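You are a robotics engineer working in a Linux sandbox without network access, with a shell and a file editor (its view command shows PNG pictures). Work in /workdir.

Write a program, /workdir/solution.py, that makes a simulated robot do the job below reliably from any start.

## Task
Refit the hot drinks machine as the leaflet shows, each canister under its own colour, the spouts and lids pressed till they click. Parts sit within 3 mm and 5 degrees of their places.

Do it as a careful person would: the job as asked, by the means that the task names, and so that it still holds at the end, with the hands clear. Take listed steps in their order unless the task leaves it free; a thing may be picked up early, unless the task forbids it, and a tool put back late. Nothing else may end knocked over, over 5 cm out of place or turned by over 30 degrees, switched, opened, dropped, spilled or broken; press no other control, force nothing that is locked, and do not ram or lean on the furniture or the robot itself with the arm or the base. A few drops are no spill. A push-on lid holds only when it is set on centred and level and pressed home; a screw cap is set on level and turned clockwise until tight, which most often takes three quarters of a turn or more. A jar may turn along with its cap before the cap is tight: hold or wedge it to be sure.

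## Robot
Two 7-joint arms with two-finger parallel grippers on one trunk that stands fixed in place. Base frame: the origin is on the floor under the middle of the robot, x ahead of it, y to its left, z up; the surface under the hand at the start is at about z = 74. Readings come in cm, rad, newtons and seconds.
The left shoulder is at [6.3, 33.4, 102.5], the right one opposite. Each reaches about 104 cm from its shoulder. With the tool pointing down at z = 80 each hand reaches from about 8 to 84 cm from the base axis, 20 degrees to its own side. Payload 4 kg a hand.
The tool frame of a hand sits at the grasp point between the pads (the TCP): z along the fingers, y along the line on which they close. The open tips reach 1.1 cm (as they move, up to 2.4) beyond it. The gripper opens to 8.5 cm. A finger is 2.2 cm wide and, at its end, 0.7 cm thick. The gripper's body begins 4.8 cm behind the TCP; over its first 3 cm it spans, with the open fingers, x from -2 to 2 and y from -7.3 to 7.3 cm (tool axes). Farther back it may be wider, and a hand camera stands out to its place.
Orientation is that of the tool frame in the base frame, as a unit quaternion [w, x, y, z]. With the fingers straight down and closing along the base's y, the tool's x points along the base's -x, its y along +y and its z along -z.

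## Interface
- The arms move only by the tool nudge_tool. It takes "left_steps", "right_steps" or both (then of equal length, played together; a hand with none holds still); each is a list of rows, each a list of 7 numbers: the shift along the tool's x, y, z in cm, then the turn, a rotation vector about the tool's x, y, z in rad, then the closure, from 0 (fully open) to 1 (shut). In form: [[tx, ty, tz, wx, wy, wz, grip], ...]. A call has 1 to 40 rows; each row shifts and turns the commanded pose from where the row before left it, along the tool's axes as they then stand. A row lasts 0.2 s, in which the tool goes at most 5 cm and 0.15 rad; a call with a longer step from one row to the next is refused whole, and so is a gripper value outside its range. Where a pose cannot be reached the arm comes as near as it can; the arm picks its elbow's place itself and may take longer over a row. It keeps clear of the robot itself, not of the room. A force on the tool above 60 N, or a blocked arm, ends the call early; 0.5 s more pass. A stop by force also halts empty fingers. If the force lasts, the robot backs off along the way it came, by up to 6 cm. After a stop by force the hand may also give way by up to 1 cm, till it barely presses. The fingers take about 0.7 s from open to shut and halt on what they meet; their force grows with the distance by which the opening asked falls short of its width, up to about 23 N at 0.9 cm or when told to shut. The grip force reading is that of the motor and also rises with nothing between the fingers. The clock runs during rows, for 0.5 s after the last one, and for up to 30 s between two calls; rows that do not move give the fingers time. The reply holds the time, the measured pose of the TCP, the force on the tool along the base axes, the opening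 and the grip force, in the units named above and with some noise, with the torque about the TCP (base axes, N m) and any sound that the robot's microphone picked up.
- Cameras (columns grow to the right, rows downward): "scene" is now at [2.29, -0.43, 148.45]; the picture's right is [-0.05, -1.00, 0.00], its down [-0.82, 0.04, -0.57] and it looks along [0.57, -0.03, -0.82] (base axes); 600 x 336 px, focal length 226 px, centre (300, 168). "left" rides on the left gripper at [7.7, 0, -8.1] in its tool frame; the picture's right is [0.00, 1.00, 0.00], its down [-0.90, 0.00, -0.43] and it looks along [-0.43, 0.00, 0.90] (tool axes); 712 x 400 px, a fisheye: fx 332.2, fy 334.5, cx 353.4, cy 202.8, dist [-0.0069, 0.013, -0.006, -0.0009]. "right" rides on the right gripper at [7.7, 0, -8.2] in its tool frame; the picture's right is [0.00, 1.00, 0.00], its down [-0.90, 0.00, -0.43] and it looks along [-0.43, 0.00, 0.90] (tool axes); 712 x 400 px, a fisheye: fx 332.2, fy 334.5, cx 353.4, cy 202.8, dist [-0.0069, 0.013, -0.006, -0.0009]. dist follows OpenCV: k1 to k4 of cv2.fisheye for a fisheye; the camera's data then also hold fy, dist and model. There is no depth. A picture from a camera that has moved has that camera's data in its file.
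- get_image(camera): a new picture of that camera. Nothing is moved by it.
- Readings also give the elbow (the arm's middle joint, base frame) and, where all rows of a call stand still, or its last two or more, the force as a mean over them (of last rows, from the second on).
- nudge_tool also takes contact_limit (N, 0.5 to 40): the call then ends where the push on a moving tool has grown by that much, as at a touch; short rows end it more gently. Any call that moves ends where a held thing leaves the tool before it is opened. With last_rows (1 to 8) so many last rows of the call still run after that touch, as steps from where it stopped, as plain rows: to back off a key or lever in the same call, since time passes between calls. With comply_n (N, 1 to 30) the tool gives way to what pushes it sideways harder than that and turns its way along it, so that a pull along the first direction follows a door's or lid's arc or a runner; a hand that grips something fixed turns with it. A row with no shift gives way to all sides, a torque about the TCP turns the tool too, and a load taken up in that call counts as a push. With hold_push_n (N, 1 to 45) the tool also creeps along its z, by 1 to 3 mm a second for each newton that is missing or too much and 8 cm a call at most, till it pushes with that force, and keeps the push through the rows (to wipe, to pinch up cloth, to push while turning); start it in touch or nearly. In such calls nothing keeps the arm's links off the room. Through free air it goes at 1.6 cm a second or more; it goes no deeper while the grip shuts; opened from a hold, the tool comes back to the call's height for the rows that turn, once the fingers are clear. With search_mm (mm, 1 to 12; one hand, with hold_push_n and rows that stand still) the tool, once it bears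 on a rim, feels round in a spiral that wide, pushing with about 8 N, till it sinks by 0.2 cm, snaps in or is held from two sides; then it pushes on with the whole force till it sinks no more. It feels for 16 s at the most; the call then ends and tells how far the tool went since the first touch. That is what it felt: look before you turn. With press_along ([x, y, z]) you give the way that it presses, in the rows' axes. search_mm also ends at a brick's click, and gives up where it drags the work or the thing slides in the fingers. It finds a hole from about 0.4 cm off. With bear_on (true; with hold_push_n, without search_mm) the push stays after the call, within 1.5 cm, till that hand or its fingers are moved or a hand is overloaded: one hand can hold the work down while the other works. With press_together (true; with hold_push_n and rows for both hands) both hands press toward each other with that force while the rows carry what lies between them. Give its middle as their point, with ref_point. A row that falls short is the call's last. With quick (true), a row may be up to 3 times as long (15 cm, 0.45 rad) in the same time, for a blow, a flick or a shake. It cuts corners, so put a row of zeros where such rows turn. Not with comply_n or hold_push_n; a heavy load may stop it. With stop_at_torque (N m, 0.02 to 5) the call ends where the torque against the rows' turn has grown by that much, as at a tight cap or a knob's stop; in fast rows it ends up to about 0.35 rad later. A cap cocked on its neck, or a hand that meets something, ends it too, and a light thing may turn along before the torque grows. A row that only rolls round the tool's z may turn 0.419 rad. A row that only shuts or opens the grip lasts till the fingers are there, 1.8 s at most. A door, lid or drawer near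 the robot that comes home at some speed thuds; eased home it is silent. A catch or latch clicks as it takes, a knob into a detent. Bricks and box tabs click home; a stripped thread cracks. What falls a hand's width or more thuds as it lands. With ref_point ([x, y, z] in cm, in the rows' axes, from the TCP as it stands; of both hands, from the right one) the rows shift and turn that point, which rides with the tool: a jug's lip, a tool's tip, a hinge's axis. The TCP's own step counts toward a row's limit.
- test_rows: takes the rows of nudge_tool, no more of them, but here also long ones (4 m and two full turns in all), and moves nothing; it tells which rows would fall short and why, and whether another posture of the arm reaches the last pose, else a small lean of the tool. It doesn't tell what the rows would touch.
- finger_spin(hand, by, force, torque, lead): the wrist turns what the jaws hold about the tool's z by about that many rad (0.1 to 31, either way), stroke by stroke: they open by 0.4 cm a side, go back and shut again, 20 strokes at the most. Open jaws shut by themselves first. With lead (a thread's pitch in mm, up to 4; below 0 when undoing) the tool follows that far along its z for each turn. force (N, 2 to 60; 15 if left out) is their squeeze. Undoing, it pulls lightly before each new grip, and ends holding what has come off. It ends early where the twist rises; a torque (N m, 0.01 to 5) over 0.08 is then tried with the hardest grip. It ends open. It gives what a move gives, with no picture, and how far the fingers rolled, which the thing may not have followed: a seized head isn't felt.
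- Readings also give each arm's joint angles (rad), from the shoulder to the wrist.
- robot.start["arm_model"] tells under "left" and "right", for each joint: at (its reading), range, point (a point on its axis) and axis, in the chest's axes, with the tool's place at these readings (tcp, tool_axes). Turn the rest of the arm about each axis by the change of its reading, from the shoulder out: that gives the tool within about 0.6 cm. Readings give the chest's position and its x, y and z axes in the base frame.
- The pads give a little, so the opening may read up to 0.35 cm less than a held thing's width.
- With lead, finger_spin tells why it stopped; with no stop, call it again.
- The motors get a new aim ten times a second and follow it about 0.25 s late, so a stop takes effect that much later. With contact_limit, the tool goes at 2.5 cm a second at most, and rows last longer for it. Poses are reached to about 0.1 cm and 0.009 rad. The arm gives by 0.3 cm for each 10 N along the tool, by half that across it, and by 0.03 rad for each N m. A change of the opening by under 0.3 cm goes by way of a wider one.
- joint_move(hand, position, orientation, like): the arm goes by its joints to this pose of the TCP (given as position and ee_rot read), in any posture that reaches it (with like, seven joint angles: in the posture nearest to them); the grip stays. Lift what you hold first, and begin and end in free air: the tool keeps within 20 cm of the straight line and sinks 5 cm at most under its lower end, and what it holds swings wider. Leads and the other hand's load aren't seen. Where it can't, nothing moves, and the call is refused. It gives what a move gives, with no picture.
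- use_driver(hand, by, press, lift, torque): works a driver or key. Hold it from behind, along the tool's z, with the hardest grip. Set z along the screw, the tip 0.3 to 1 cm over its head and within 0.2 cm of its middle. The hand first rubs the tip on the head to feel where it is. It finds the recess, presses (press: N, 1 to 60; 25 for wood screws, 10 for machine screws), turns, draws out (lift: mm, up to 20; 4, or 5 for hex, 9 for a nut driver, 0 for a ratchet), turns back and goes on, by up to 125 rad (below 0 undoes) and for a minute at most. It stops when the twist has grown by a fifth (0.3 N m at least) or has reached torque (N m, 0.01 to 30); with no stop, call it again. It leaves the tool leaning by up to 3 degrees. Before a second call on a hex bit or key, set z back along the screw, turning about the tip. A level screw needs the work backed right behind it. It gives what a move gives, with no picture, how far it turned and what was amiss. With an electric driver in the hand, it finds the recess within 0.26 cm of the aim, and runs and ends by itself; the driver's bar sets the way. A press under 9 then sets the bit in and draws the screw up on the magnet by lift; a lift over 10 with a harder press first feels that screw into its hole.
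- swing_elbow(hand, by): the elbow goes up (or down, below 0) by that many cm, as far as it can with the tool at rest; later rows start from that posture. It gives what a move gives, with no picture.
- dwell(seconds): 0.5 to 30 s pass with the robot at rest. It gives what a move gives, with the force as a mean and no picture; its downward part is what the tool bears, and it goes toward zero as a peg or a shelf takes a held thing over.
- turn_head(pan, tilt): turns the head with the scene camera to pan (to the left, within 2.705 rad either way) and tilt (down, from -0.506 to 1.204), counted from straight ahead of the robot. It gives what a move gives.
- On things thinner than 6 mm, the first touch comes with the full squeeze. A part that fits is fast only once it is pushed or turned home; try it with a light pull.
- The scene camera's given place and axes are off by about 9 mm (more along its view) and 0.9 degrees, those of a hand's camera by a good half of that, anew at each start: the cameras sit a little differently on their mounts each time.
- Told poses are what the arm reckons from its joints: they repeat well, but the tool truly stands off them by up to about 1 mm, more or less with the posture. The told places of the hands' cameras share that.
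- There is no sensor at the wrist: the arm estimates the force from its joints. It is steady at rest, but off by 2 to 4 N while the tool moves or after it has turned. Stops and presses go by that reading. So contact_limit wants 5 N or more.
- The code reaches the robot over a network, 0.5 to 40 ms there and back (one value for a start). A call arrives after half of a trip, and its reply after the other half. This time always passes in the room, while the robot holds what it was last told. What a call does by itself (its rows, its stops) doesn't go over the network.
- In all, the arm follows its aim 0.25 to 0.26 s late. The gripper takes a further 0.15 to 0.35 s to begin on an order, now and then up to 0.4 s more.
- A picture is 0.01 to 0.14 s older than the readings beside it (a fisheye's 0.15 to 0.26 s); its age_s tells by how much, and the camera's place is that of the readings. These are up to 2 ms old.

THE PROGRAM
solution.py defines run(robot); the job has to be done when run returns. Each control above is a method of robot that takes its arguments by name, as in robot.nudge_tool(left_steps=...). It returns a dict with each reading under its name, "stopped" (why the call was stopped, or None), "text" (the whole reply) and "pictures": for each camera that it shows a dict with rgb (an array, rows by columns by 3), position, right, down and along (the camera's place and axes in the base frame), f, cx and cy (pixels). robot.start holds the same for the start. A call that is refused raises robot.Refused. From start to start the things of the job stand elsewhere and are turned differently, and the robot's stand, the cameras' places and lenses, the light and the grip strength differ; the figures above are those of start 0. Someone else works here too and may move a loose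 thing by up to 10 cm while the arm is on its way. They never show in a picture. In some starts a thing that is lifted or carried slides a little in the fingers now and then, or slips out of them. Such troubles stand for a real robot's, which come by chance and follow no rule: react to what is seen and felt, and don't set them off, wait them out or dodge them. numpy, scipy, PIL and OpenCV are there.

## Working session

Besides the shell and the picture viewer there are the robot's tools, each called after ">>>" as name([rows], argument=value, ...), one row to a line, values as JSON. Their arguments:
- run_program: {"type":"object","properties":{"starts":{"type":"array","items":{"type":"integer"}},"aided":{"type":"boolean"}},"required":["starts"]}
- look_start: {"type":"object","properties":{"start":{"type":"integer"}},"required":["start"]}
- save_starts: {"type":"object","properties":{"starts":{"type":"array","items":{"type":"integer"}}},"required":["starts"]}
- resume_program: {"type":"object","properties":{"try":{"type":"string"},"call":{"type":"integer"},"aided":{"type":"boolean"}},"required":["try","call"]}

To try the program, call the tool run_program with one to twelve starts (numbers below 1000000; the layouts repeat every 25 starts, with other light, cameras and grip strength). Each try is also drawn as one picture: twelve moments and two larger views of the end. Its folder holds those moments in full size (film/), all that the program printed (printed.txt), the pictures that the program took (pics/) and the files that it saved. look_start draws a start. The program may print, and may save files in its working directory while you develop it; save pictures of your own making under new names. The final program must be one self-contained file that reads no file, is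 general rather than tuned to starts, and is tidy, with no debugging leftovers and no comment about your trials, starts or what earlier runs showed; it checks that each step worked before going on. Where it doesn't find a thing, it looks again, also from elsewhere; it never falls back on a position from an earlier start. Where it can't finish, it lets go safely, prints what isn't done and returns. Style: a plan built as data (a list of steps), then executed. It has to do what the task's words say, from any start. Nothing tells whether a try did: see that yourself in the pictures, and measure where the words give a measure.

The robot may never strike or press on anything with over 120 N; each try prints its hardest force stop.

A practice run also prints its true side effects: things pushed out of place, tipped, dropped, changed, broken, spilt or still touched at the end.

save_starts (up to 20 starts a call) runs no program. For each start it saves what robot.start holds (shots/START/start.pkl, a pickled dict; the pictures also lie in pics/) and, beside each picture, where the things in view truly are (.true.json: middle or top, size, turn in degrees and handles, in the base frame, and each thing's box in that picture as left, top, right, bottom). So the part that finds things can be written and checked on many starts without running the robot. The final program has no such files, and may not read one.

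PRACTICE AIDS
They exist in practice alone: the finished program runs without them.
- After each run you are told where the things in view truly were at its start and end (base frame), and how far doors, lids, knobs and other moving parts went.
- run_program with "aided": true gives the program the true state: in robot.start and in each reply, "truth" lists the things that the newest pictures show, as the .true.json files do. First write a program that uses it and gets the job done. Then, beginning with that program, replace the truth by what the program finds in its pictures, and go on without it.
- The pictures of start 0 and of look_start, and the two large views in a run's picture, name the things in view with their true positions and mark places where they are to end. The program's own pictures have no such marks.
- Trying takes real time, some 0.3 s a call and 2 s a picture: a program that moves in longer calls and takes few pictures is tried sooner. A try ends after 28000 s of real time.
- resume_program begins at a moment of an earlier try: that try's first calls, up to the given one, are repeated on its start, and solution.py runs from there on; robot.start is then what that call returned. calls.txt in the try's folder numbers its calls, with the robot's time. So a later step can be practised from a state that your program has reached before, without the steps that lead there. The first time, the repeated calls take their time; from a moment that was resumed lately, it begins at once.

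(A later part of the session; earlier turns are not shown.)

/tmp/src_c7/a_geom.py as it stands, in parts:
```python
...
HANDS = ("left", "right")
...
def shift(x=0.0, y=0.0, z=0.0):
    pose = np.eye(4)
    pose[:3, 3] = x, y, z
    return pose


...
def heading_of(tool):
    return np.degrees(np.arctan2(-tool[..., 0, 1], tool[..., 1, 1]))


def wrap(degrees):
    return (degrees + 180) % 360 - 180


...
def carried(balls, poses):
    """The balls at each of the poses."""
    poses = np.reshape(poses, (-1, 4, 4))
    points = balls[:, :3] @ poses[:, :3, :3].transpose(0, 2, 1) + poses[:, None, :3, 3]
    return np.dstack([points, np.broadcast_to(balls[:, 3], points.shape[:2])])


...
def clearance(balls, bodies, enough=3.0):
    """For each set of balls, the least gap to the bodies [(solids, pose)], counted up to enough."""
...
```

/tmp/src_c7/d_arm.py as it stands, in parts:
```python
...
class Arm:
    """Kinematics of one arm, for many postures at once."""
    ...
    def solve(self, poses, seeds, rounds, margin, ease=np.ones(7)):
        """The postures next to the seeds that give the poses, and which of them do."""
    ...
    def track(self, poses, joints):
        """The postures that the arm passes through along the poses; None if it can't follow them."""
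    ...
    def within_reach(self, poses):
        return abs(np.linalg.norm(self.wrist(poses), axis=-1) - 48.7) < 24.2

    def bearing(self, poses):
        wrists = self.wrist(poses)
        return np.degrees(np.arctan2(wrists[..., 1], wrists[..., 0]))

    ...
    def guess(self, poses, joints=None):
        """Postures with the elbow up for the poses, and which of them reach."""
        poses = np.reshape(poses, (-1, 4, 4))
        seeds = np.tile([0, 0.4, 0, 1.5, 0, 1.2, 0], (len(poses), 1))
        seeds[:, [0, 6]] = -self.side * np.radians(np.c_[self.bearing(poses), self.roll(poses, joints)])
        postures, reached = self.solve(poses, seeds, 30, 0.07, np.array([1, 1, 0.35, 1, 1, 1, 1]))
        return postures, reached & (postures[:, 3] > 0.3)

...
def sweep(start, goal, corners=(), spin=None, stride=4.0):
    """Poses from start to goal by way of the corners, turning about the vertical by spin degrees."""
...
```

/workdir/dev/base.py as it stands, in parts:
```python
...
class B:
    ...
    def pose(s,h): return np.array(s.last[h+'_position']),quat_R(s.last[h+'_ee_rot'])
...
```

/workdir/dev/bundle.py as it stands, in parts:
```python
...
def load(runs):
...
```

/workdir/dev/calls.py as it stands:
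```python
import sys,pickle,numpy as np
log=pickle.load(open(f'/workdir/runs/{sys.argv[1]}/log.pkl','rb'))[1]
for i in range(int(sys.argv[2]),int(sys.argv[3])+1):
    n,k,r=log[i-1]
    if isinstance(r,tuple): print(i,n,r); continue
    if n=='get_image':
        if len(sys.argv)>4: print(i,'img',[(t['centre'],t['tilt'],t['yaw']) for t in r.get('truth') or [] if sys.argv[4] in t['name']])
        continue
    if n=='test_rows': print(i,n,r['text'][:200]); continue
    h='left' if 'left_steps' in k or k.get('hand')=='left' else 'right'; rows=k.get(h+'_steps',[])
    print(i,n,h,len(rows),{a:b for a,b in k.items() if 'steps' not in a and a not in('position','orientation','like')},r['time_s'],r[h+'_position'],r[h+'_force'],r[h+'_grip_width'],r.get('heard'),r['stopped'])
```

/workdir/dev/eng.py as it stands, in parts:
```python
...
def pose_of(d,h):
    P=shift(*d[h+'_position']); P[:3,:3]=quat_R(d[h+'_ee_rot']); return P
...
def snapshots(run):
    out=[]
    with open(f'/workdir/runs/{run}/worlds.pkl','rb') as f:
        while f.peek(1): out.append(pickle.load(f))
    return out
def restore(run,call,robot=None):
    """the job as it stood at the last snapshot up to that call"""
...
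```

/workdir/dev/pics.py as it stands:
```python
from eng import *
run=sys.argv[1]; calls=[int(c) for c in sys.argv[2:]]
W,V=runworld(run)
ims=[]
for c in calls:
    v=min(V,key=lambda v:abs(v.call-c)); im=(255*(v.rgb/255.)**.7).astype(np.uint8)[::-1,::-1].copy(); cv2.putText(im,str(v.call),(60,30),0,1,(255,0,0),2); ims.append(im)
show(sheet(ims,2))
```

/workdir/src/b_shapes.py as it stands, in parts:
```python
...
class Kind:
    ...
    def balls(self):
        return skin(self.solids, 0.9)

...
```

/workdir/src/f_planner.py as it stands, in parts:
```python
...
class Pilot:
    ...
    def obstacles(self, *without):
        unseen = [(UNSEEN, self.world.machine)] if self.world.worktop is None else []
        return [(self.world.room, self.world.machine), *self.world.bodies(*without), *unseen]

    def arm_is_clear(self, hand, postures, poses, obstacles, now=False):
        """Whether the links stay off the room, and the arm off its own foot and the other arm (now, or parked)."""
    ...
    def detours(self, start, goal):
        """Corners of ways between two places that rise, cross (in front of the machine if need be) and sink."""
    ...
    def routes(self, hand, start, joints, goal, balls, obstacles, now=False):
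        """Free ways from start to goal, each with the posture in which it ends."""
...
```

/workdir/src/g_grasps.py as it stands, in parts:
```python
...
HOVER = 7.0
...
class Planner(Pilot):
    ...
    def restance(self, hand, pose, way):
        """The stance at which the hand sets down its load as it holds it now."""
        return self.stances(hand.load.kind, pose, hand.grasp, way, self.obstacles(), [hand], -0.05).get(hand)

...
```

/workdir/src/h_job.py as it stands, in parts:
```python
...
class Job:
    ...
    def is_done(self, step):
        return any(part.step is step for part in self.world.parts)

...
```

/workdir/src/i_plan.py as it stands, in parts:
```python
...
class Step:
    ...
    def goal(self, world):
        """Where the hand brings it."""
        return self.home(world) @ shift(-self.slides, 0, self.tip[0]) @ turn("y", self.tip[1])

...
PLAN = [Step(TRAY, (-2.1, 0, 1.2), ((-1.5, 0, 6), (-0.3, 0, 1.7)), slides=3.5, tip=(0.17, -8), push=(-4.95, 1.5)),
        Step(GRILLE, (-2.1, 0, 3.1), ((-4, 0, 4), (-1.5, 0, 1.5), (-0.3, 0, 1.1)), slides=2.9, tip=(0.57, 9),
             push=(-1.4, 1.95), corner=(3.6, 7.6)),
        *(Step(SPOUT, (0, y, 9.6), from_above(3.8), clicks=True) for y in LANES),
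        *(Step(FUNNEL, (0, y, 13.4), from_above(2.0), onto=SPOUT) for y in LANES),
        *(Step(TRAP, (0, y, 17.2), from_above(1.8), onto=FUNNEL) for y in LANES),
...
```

```bash
cd /workdir; grep -B3 -A3 "no free way" runs/01[45]*/notes.txt | cut -c1-170; grep -B2 -A8 "press .*False" runs/014_start30/notes.txt | cut -c1-170 | head -40; cat > dev/t1.py <<'EOF'
from eng import *
run,call=sys.argv[1],int(sys.argv[2])
J=restore(run,call); W=J.world; P=J.planner; h=next(h for h in W.hands if h.load); step=next(s for s in PLAN if not J.is_done(s))
print(h.name,h.joints,h.arm.guess(h.pose)[0],h.arm.guess(h.pose,h.joints)[0],'roll',h.arm.roll(h.pose),h.arm.roll(h.pose,h.joints), h.arm.low,h.arm.high)
P.failures=[]
st=P.restance(h,step.goal(W),step.way); goal=st.way[0]; print(st.joints, heading_of(goal), heading_of(h.pose),h.pose[:3,3],goal[:3,3])
for j in (h.joints,h.arm.guess(h.pose)[0][0]):
    R=list(itertools.islice(P.routes(h,h.pose,j,goal,h.balls(),P.obstacles(),now=True),4)); print(len(R),[r[1] for r in R])
    roll = h.arm.roll(h.pose, j) - wrap(h.arm.bearing(goal) - h.arm.bearing(h.pose)); spins = wrap(heading_of(goal) - heading_of(h.pose)) + np.array([-360, 0, 360]); print(roll,spins)
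    for spin in spins[abs(roll+spins)<260]:
        poses=sweep(h.pose,goal,P.detours(h.pose,goal)[0],spin); q=j
        for i,p in enumerate(poses):
            (q,),(ok,)=h.arm.solve(p,q,8,.02)
            if not ok or i%8==0: print(spin,i,ok,q)
            if not ok: break
EOF
dev/py t1.py 018_start31 204
```

```text
runs/014_start43/notes.txt- 312 #139 close 0.77 25 [-0.04 -0.12 -0.17  0.    0.    0.  ] ERR 0.07 -0.05 0.23 yaw 0 tilt 180
runs/014_start43/notes.txt- 314 #140 grip right spout 1.52 [-0.1 -0.4  0.8]
runs/014_start43/notes.txt- 314 #141 held 0.67 17 [ 0.08  0.01  0.    0.   -0.    0.  ] ERR 0.01 -0.01 0.06 yaw 0 tilt 180
runs/014_start43/notes.txt: 317 #142 TROUBLE no free way for the right hand
runs/014_start43/notes.txt- 320 #144 load spout 18 firm 0.68 [ 0.01 -0.    0.   -0.    0.    0.  ] loose 0.78 [ 0.2   0.01 -0.15 -0.   -0.01 -0.01] ERR 0.03 -0.06 0.33 ya
runs/014_start43/notes.txt- 320 #146 load spout 19 firm 0.76 [ 0.  0. -0. -0. -0. -0.] loose 0.78 [ 0.04  0.01 -0.06 -0.    0.   -0.  ] ERR 0.03 -0.06 0.33 yaw 0 tilt 180
runs/014_start43/notes.txt- 322 #148 load spout 18 firm 0.78 [ 0. -0. -0. -0. -0. -0.] loose 0.78 [ 0.05  0.   -0.08 -0.    0.01 -0.  ] ERR 0.03 -0.06 0.33 yaw 0 tilt 180
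--
runs/015_start37/notes.txt- 620 #335 rank lid 2 0.93 64 [50.4 25.4 74. ]
runs/015_start37/notes.txt- 620 #335 found lid [50.4  25.35 74.03] 57 1.0 0.74 4
runs/015_start37/notes.txt- 620 #335 move lid left True 2.0 56/-15 179/-15 1.4 3.4 3.4
runs/015_start37/notes.txt: 622 #336 TROUBLE no free way for the left hand
runs/015_start37/notes.txt- 622 #336 move lid left True 1.6 56/16 0/16 1.4 3.4 3.4
runs/015_start37/notes.txt- 629 #338 travel left 19 [0.07 0.05] None
runs/015_start37/notes.txt- 629 #339 observe lid 0.92 63 [-0.01  0.04  0.    0.    0.   -0.  ] ERR 0.06 -0.04 0.08 yaw -0 tilt 0
--
runs/015_start69/notes.txt- 694 #326 inspect coffee canister 198 level 0.88 [-0.08  0.05  0.01  0.    0.   -0.01] free 0.88 [-0.06  0.06  0.02  0.   -0.01 -0.  ] ERR -0.0
runs/015_start69/notes.txt- 694 #326 move chute left True 1.1 -102/0 0/0 3.4 5.4 5.4
runs/015_start69/notes.txt- 698 #327 posture [ 0.445  0.789 -0.766  0.721  0.86   1.497  2.246] [0.695 0.703 0.019 0.735 0.252 1.37  2.465]
runs/015_start69/notes.txt: 701 #328 TROUBLE no free way for the left hand
runs/015_start69/notes.txt- 701 #328 move chute right True 1.3 -102/7 0/7 3.4 5.4 5.4
runs/015_start69/notes.txt- 708 #330 travel left 20 [0.1  0.19] None
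runs/015_start69/notes.txt- 709 #331 posture [-0.45   0.222  0.695  1.478 -0.141  1.496  2.775] [-0.988  0.199 -0.     1.461  0.001  1.483  2.622]
 282 #134 aim [ 0.03  0.06 -0.14] [0.02 0.1 ]
 288 #135 touch [0.05 0.01 0.09] [-0.7  1.  -0.1] False
 291 #136 press [ 0.03 -0.    0.09] [-0.5 -0.5  0.9] False
 296 #138 TROUBLE the spout can't be set down as it is held
 297 #140 load spout 42 firm 0.74 [-0.    0.   -0.01 -0.   -0.   -0.  ] loose 0.70 [ 0.05 -0.   -0.06 -0.   -0.   -0.  ] ERR 0.01 -0.05 -0.17 yaw 0 tilt 0
 297 #140 posture [ 0.272  0.972 -1.147  1.011  0.857  1.58   1.99 ] [ 0.684  0.733  0.003  1.038 -0.001  1.366  2.464]
 303 #143 travel right 7 [0.05 0.12] None
 312 #148 observe spout 0.86 34 [ 0.01  0.04 -0.04  0.    0.    0.  ] ERR 0.13 -0.02 -0.12 yaw 0 tilt 0
 312 #148 move spout left True 0.3 0/0 0/0 3.2 5.2 5.2
 320 #150 travel right 21 [0.14 0.34] None
 322 #151 posture [-0.141  0.307  1.168  1.487 -0.283  1.532  2.416] [-0.987  0.196 -0.001  1.463 -0.002  1.483  2.1  ]
--
 395 #188 aim [0.09 0.07 0.01] [0.06 0.19]
 400 #189 touch [ 0.01 -0.02 -0.06] [ 1.4 -2.8  1.6] False
 403 #190 press [ 0.03  0.02 -0.06] [0.6 0.7 0.2] False
 408 #192 posture [ 0.169  0.724 -0.77   1.26   0.504  1.339  2.224] [0.562 0.601 0.002 1.281 0.007 1.25  2.581]
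 412 #195 travel right 1 [0.07 0.27] None
 412 #196 register 0.91 224 [-0.06  -0.006  0.019 -0.     0.     0.   ]
 412 #196 load spout 42 firm 0.69 [ 0.01 -0.    0.01  0.    0.    0.  ] loose 0.67 [ 0.06 -0.   -0.03  0.   -0.    0.  ] ERR 0.08 -0.03 -0.13 yaw 0 tilt 0
 415 #198 register 0.92 171 [-0.073 -0.032 -0.017 -0.     0.001  0.   ]
 415 #198 load spout 42 firm 0.70 [ 0.    0.03 -0.   -0.    0.    0.  ] loose 0.68 [ 0.04  0.03 -0.04 -0.   -0.    0.  ] ERR -0.01 -0.02 -0.17 yaw 0 tilt 1
 415 #198 aim [0.08 0.01 0.02] [0.04 0.13]
 420 #199 touch [ 0.03 -0.   -0.04] [ 1.4 -2.2  0.1] True
right [ 0.227  1.005 -0.693  1.826 -1.7   -1.524  0.365] [[ 0.732  0.854  0.104  1.844  1.077  0.974 -2.587]] [[ 0.732  0.854  0.104  1.844  1.077  0.974 -2.587]] roll -99.0446407975897 -99.0446407975897 [-3.054 -2.199 -3.054  0.035 -3.054 -2.042 -3.054] [3.054 2.199 3.054 2.531 3.054 2.042 3.054]
[1.127 0.464 0.069 1.754 0.84  0.773 1.495] -0.15079717065498685 119.82949039048951 [ 53.74 -26.14  82.64] [45.742  5.595 96.781]
0 []
-122.85353873172988 [-479.98 -119.98  240.02]
-119.9802875611445 0 True [ 0.209  0.932 -0.724  1.823 -1.744 -1.544  0.43 ]
-119.9802875611445 8 True [ 0.169  0.795 -0.839  1.403 -2.148 -1.727  0.63 ]
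-119.9802875611445 16 True [ 0.084  0.777 -0.897  1.261 -2.492 -1.589  0.233]
-119.9802875611445 24 True [ 0.055  0.565 -0.868  1.591 -2.596 -1.024 -0.428]
-119.9802875611445 32 True [ 0.715  0.47  -0.435  1.768 -2.13  -0.868 -1.668]
240.0197124388555 0 True [ 0.209  0.932 -0.724  1.823 -1.744 -1.544  0.43 ]
240.0197124388555 8 True [-0.079  0.576 -1.023  1.979 -1.787 -1.277  0.937]
240.0197124388555 16 True [-0.514  0.641 -1.404  1.962 -1.961 -0.969  1.866]
240.0197124388555 24 True [-0.368  0.918 -1.543  1.633 -2.155 -1.334  2.759]
240.0197124388555 30 False [-0.021  1.318 -1.99   1.421 -1.777 -2.022  3.034]
4 [array([ 0.556,  0.607, -0.804,  1.732,  1.25 ,  1.138,  1.234]), array([ 0.556,  0.607, -0.805,  1.732,  1.25 ,  1.139,  1.234]), array([ 0.555,  0.607, -0.805,  1.732,  1.25 ,  1.139,  1.233]), array([ 0.832,  0.497, -0.357,  1.742,  1.045,  0.923,  1.349])]
-122.85353873172987 [-479.98 -119.98  240.02]
-119.9802875611445 0 True [ 0.724  0.776  0.092  1.841  1.046  1.022 -2.51 ]
-119.9802875611445 8 True [ 0.622  0.637  0.018  1.422  0.574  1.414 -2.194]
-119.9802875611445 16 True [ 0.523  0.612  0.002  1.281  0.142  1.426 -2.511]
-119.9802875611445 24 True [ 0.723  0.415  0.175  1.616 -0.094  0.925 -3.034]
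-119.9802875611445 32 True [ 1.848  1.113  1.77   1.809 -1.133  1.029 -3.034]
240.0197124388555 0 True [ 0.724  0.776  0.092  1.841  1.046  1.022 -2.51 ]
240.0197124388555 8 True [ 0.602  0.355 -0.039  1.999  1.059  0.829 -2.   ]
240.0197124388555 16 True [ 0.077  0.259 -0.403  1.976  0.48   0.528 -0.68 ]
240.0197124388555 24 True [-0.104  0.49  -0.738  1.64   0.317  0.964  0.159]
240.0197124388555 32 True [ 0.169  0.694 -0.809  1.332  0.543  1.393  0.602]
240.0197124388555 40 True [ 0.432  0.745 -0.84   1.329  0.855  1.5    0.99 ]
240.0197124388555 48 True [ 0.512  0.66  -0.895  1.674  1.236  1.251  1.203]
```

```bash
cd /workdir; cat > dev/t2.py <<'EOF'
import glob,pickle,numpy as np
for d in sorted(glob.glob('/workdir/runs/01[578]*')):
    log=pickle.load(open(d+'/log.pkl','rb'))[1]; out=[]
    for h in ('left','right'):
        J=np.array([[i+1]+r[h+'_joint angles'] for i,(n,k,r) in enumerate(log) if isinstance(r,dict) and h+'_joint angles' in r])
        f=J[J[:,6]<0.25]
        out.append('%s min %.2f'%(h,J[:,6].min())+(' calls %d-%d'%(f[0,0],f[-1,0]) if len(f) else ''))
    print(d[-11:],out)
EOF
dev/py t2.py; cat > dev/t3.py <<'EOF'
from eng import *
run,call=sys.argv[1],int(sys.argv[2])
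S=[s for s in snapshots(run) if s['call']<=call]; J=restore(run,call); W=J.world; P=J.planner
name,tool=P.failures[-1]; h=W.hands[HANDS.index(name)]; goal=tool@shift(0,0,-HOVER); obs=P.obstacles()
print(h.joints,h.arm.guess(goal),heading_of(goal), heading_of(h.pose),h.pose[:3,3],goal[:3,3],h.opening,clearance(carried(h.balls(),[h.pose,goal]),obs))
j=h.joints
roll = h.arm.roll(h.pose, j) - wrap(h.arm.bearing(goal) - h.arm.bearing(h.pose)); spins = wrap(heading_of(goal) - heading_of(h.pose)) + np.array([-360, 0, 360]); print(roll,spins)
for spin in spins[abs(roll+spins)<260]:
  for way in P.detours(h.pose,goal)[:8]:
    poses=sweep(h.pose,goal,way,spin); q=h.arm.track(poses,j)
    print(spin,len(way),h.arm.within_reach(poses).all(),clearance(carried(h.balls(),poses),obs).min().round(2),q is not None and (q[-1],P.arm_is_clear(h,q,poses,obs,True)))
EOF
dev/py t3.py 015_start37 336; dev/py t3.py 015_start69 328;  dev/py t3.py 018_start31 355
```

```text
015_start26 ['left min -0.81 calls 173-180', 'right min -0.11 calls 151-157']
015_start27 ['left min 0.20 calls 353-355', 'right min 0.44']
015_start34 ['left min 0.45', 'right min 0.33']
015_start35 ['left min 0.40', 'right min 0.56']
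015_start36 ['left min 0.38', 'right min 0.39']
015_start37 ['left min 0.39', 'right min 0.40']
015_start38 ['left min 0.60', 'right min 0.40']
015_start39 ['left min 0.72', 'right min 0.47']
015_start40 ['left min 0.41', 'right min 0.54']
015_start42 ['left min 0.05 calls 62-64', 'right min 0.57']
015_start46 ['left min 0.32', 'right min 0.43']
015_start69 ['left min 0.31', 'right min 0.45']
017_start34 ['left min -0.59 calls 144-150', 'right min 0.26']
017_start39 ['left min 0.26', 'right min 0.45']
017_start41 ['left min 0.40', 'right min 0.35']
017_start42 ['left min 0.22 calls 59-60', 'right min 0.58']
018_start25 ['left min 0.20 calls 97-100', 'right min 0.40']
018_start27 ['left min 0.46', 'right min 0.41']
018_start29 ['left min 0.63', 'right min 0.67']
018_start31 ['left min -0.46 calls 287-683', 'right min -1.59 calls 198-434']
018_start33 ['left min -0.62 calls 146-152', 'right min 0.50']
018_start36 ['left min 0.38', 'right min 0.39']
018_start38 ['left min 0.53', 'right min 0.40']
018_start44 ['left min 0.69', 'right min -0.17 calls 73-79']
[ 0.023  0.342 -0.007  0.988 -0.283  1.782  1.424] (array([[-0.046,  0.689, -0.02 ,  1.598, -0.252,  1.031,  2.33 ]]), array([ True])) 56.724751413254985 93.09475702075937 [ 51.    23.17 119.91] [51.752 27.413 84.583] 3.41 [3. 3.]
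-88.09524327488928 [-396.37  -36.37  323.63]
-36.370005607504396 2 True 3.0 False
-36.370005607504396 1 True 3.0 False
-36.370005607504396 2 True 3.0 False
-36.370005607504396 2 True 3.0 False
-36.370005607504396 1 True 3.0 False
-36.370005607504396 2 True 3.0 False
-36.370005607504396 2 True 3.0 False
-36.370005607504396 3 True 3.0 False
323.62999439249563 2 True 3.0 False
323.62999439249563 1 True 3.0 False
323.62999439249563 2 True 3.0 False
323.62999439249563 2 True 3.0 False
323.62999439249563 1 False 3.0 False
323.62999439249563 2 False 3.0 False
323.62999439249563 2 False 3.0 False
323.62999439249563 3 True 3.0 False
[ 0.682  0.705 -0.016  0.73   0.278  1.377  2.454] (array([[ 0.507,  0.551,  0.   ,  1.786, -0.   ,  0.804, -1.863]]), array([ True])) -102.25937693493104 -0.8080729188417303 [ 63.75  -4.32 110.57] [45.001 11.22  85.559] 5.45 [3.    2.299]
-150.95960055387684 [-461.451 -101.451  258.549]
-101.45130401608931 2 True 2.3 False
-101.45130401608931 2 True 2.3 False
-101.45130401608931 2 True 2.3 False
-101.45130401608931 1 True 2.04 False
-101.45130401608931 1 True 1.71 False
-101.45130401608931 2 True 2.3 False
-101.45130401608931 2 True 2.3 False
-101.45130401608931 3 True 2.3 False
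258.5486959839107 2 False 2.3 False
258.5486959839107 2 False 2.21 False
258.5486959839107 2 False 2.3 False
258.5486959839107 1 False 0.84 False
258.5486959839107 1 False 0.93 False
258.5486959839107 2 False 2.3 False
258.5486959839107 2 False 2.3 False
258.5486959839107 3 False 2.3 False
[-1.367  0.23  -0.482  1.456 -3.042 -1.478  1.187] (array([[0.706, 0.76 , 0.083, 1.83 , 0.867, 0.887, 0.748]]), array([ True])) -61.47776210415983 17.13536455596515 [ 27.77 -66.05 109.82] [ 51.643 -22.783  82.496] 5.24 [3. 3.]
-201.02518016540614 [-438.613  -78.613  281.387]
281.386873339875 2 True 3.0 False
281.386873339875 1 True 3.0 False
281.386873339875 2 True 3.0 False
281.386873339875 2 True 3.0 False
281.386873339875 3 True 3.0 False
281.386873339875 1 True 3.0 False
281.386873339875 2 True 3.0 False
281.386873339875 2 True 3.0 False
```

```bash
cd /workdir; cat > dev/t2.py <<'EOF'
from eng import *
for d,h,a,b in [('015_start26','left',171,184),('015_start26','right',149,160),('017_start34','left',142,153),('018_start33','left',144,155),('018_start44','right',71,82),('018_start31','left',283,296),('018_start31','right',194,200),('018_start31','right',425,440)]:
    start,log=pickle.load(open('/workdir/runs/'+d+'/log.pkl','rb')); A=Arm(start,h); print(d,h); last=None
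    for i in range(a,b):
        n,k,r=log[i-1]
        if isinstance(r,dict) and h+'_joint angles' in r:
            q=np.array(r[h+'_joint angles'])
            if last is None or abs(q-last).max()>0.3: print('  ',i,n,q,A.guess(pose_of(r,h))[0][0]); last=q
EOF
dev/py t2.py; cat >> dev/t3.py <<'EOF'
for spin in spins[abs(roll+spins)<260]:
    poses=sweep(h.pose,goal,P.detours(h.pose,goal)[0],spin); q=j
    for i,p in enumerate(poses):
        (q,),(ok,)=h.arm.solve(p,q,8,.02)
        if not ok or i%4==0: print(spin,i,ok,q,p[:3,3])
        if not ok: break
EOF
dev/py t3.py 015_start37 336 | tail -12; dev/py t3.py 015_start69 328 | tail -14
```

```text
015_start26 left
   171 joint_move [-0.967  0.206  0.023  1.456 -0.005  1.484  2.344] [-0.986  0.206 -0.     1.455 -0.002  1.484  2.342]
   173 nudge_tool [ 0.464  1.11  -0.867  1.955 -0.536 -0.806  1.068] [ 0.99   0.861 -0.04   1.975 -0.001 -0.598  0.045]
   180 joint_move [ 0.977  0.869 -0.068  1.787 -0.024 -0.421  0.079] [ 0.977  0.87  -0.067  1.787 -0.018 -0.421  0.074]
   182 nudge_tool [ 0.627  0.548 -0.508  1.693  1.127  0.925  1.401] [1.015 0.488 0.072 1.707 0.816 0.708 1.609]
015_start26 right
   149 joint_move [0.937 0.499 0.04  1.587 0.44  0.831 1.983] [0.934 0.5   0.037 1.587 0.442 0.831 1.982]
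   151 nudge_tool [0.909 0.869 0.792 2.201 1.075 0.232 0.67 ] [0.466 0.728 0.145 2.184 1.464 0.685 0.349]
   153 nudge_tool [ 0.885  1.148  0.991  2.164  1.096 -0.106  0.6  ] [0.374 0.875 0.209 2.145 1.737 0.597 0.137]
   158 joint_move [0.328 0.705 0.152 2.149 1.548 0.641 0.414] [0.334 0.705 0.16  2.147 1.545 0.635 0.416]
017_start34 left
   142 joint_move [-0.969  0.195  0.026  1.464 -0.009  1.478  2.1  ] [-0.989  0.195 -0.001  1.466 -0.002  1.477  2.094]
   144 nudge_tool [ 1.157  0.885  0.248  1.911  0.328 -0.586 -0.379] [ 0.863  0.891 -0.184  1.9   -0.023 -0.541  0.194]
   152 nudge_tool [ 0.593  0.873 -0.841  1.257  1.333  1.248  1.496] [1.025 0.717 0.062 1.281 0.676 0.862 1.775]
018_start33 left
   144 joint_move [-0.97   0.208  0.016  1.452  0.002  1.492  2.138] [-0.981  0.208 -0.     1.454  0.006  1.492  2.133]
   146 nudge_tool [ 0.866  0.859 -0.051  1.998  0.169 -0.616 -0.003] [ 0.682  0.892 -0.316  1.99  -0.036 -0.601  0.332]
   154 nudge_tool [ 0.574  0.733 -0.668  1.429  1.216  1.089  1.487] [0.987 0.63  0.067 1.446 0.725 0.785 1.749]
018_start44 right
   71 joint_move [-0.976  0.192  0.01   1.473  0.     1.477 -0.145] [-0.985  0.19  -0.     1.476  0.002  1.475 -0.148]
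   73 nudge_tool [-0.431  0.745 -0.78   2.204 -0.915  0.099 -0.677] [-0.014  0.588 -0.179  2.22  -1.482  0.478 -0.179]
   81 nudge_tool [-0.501  1.077 -1.052  1.115  0.291  1.389  1.614] [-0.109  0.848 -0.031  1.138 -0.506  1.454  2.139]
018_start31 left
   283 nudge_tool [-0.194  0.276  1.068  1.485 -0.243  1.518  1.133] [-0.986  0.193 -0.001  1.463 -0.001  1.481  0.859]
   285 joint_move [-0.962  0.194  0.03   1.461 -0.005  1.482  0.869] [-0.985  0.193 -0.001  1.464  0.001  1.481  0.863]
   287 nudge_tool [ 0.731  0.913 -0.061  1.77   0.461 -0.459 -0.187] [ 0.427  1.009 -0.551  1.756 -0.133 -0.396  0.683]
   295 nudge_tool [ 0.14   0.511 -1.086  2.012  1.328  1.068  1.199] [0.976 0.281 0.067 2.037 0.948 0.618 1.483]
018_start31 right
   194 nudge_tool [-0.442  1.223 -0.346  0.846 -0.229  1.656  2.363] [-0.335  1.195 -0.03   0.857 -0.476  1.704  2.495]
   198 nudge_tool [ 0.347  1.072 -0.71   1.763 -1.761 -1.588  0.3  ] [ 0.842  0.911  0.093  1.781  0.971  1.039 -2.602]
018_start31 right
   425 nudge_tool [-0.288  0.496 -0.45   2.066 -2.789 -0.651 -0.574] [ 0.042  0.448 -0.001  2.079  0.004  0.614  2.921]
   431 nudge_tool [-0.45   0.276 -0.614  1.937 -2.955 -0.986 -0.253] [-0.251  0.241 -0.357  1.944  0.099  0.976  2.984]
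   434 nudge_tool [-0.798  1.023 -1.848  1.976 -2.18  -1.58   3.019] [ 0.102  0.184 -0.001  2.    -0.001  0.96   1.035]
   436 joint_move [ 0.075  0.183 -0.033  2.004  0.005  0.955  1.028] [ 0.101  0.181 -0.001  2.005 -0.001  0.954  1.033]
   438 nudge_tool [ 0.333  0.255  0.403  1.923 -0.119  0.993 -1.443] [ 0.006  0.249 -0.001  1.912  0.     0.986 -1.575]
323.62999439249563 3 True 3.0 False
-36.370005607504396 0 True [-0.001  0.37  -0.021  0.946 -0.28   1.827  1.533] [ 51.125  23.877 119.91 ]
-36.370005607504396 4 True [-0.066  0.492 -0.086  0.756 -0.231  2.012  1.947] [ 51.627  26.705 119.91 ]
-36.370005607504396 5 False [-0.23   0.544 -0.494  0.724 -0.014  2.022  1.931] [ 51.752  27.413 119.91 ]
323.62999439249563 0 True [ 0.038  0.312  0.016  1.03  -0.281  1.736  1.31 ] [ 51.017  23.266 119.91 ]
323.62999439249563 4 True [ 0.131  0.212  0.089  1.166 -0.224  1.575  0.806] [ 51.086  23.652 119.91 ]
323.62999439249563 8 True [ 0.258  0.158  0.132  1.233 -0.086  1.481  0.227] [ 51.154  24.038 119.91 ]
323.62999439249563 12 True [ 0.385  0.169  0.164  1.221  0.073  1.495 -0.374] [ 51.222  24.423 119.91 ]
323.62999439249563 16 True [ 0.485  0.239  0.22   1.134  0.172  1.607 -0.92 ] [ 51.291  24.809 119.91 ]
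323.62999439249563 20 True [ 0.532  0.35   0.309  0.984  0.175  1.777 -1.383] [ 51.359  25.195 119.91 ]
323.62999439249563 24 True [ 0.512  0.479  0.411  0.795  0.092  1.973 -1.796] [ 51.428  25.581 119.91 ]
323.62999439249563 26 False [ 0.522  0.517  0.523  0.76   0.005  2.022 -1.99 ] [ 51.462  25.773 119.91 ]
258.5486959839107 2 False 2.3 False
258.5486959839107 1 False 0.84 False
258.5486959839107 1 False 0.93 False
258.5486959839107 2 False 2.3 False
258.5486959839107 2 False 2.3 False
258.5486959839107 3 False 2.3 False
-101.45130401608931 0 True [ 0.64   0.657 -0.058  0.81   0.254  1.339  2.558] [ 62.708  -3.457 110.57 ]
-101.45130401608931 4 True [ 0.463  0.545 -0.214  0.989  0.153  1.315  3.001] [ 58.542  -0.003 110.57 ]
-101.45130401608931 8 True [-0.022  0.759 -1.325  1.041  0.778  1.584  3.034] [ 54.375   3.45  110.57 ]
-101.45130401608931 12 True [-0.074  1.21  -2.02   1.324  1.304  1.954  3.034] [ 50.209   6.904 102.789]
-101.45130401608931 13 False [-0.064  1.293 -2.1    1.417  1.358  2.022  3.034] [ 49.167   7.767 100.844]
258.5486959839107 0 True [0.709 0.727 0.019 0.682 0.282 1.443 2.345] [ 63.257  -3.911 110.57 ]
258.5486959839107 4 True [0.755 0.86  0.124 0.401 0.26  1.762 1.948] [ 61.283  -2.275 110.57 ]
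258.5486959839107 7 False [ 0.715  1.024 -0.143  0.055  0.517  2.022  1.663] [ 59.803  -1.048 110.57 ]
```

```bash
cd /workdir; sed -n '/1045 #472 DROP/,$p' runs/018_start44/notes.txt | cut -c1-170 | grep -v "posture" | head -12; dev/py calls.py 018_start44 472 492 chute | grep img;  dev/py pics.py 018_start44 482 486 489 500
```

```text
1045 #472 DROP chute [62.6 15.8 91.5] up 1.00
1049 #475 travel left 19 [14.82 93.67] the held thing left the tool
1049 #475 TROUBLE the held thing left the tool
1063 #481 travel left 36 [0.07 0.35] None
1069 #485 travel left 9 [0.14 0.58] None
1075 #488 travel left 25 [0.11 0.56] None
1096 #492 travel left 37 [0.09 0.38] None
1104 #496 travel left 13 [0.12 0.18] None
1108 #499 travel left 15 [0.06 0.18] None
1129 #503 travel left 15 [0.11 0.27] None
1132 #506 travel left 4 [0.06 0.27] None
1141 #510 travel left 38 [0.06 0.53] None
482 img [([51.5, -32.7, 1.6], 90, 94.0), ([62.9, 12.7, 76.9], 90, 4.0)]
486 img [([51.5, -32.7, 1.6], 90, 94.0), ([62.9, 12.7, 76.9], 90, 4.0)]
489 img [([51.5, -32.7, 1.6], 90, 94.0), ([62.9, 12.7, 76.9], 90, 4.0)]
```

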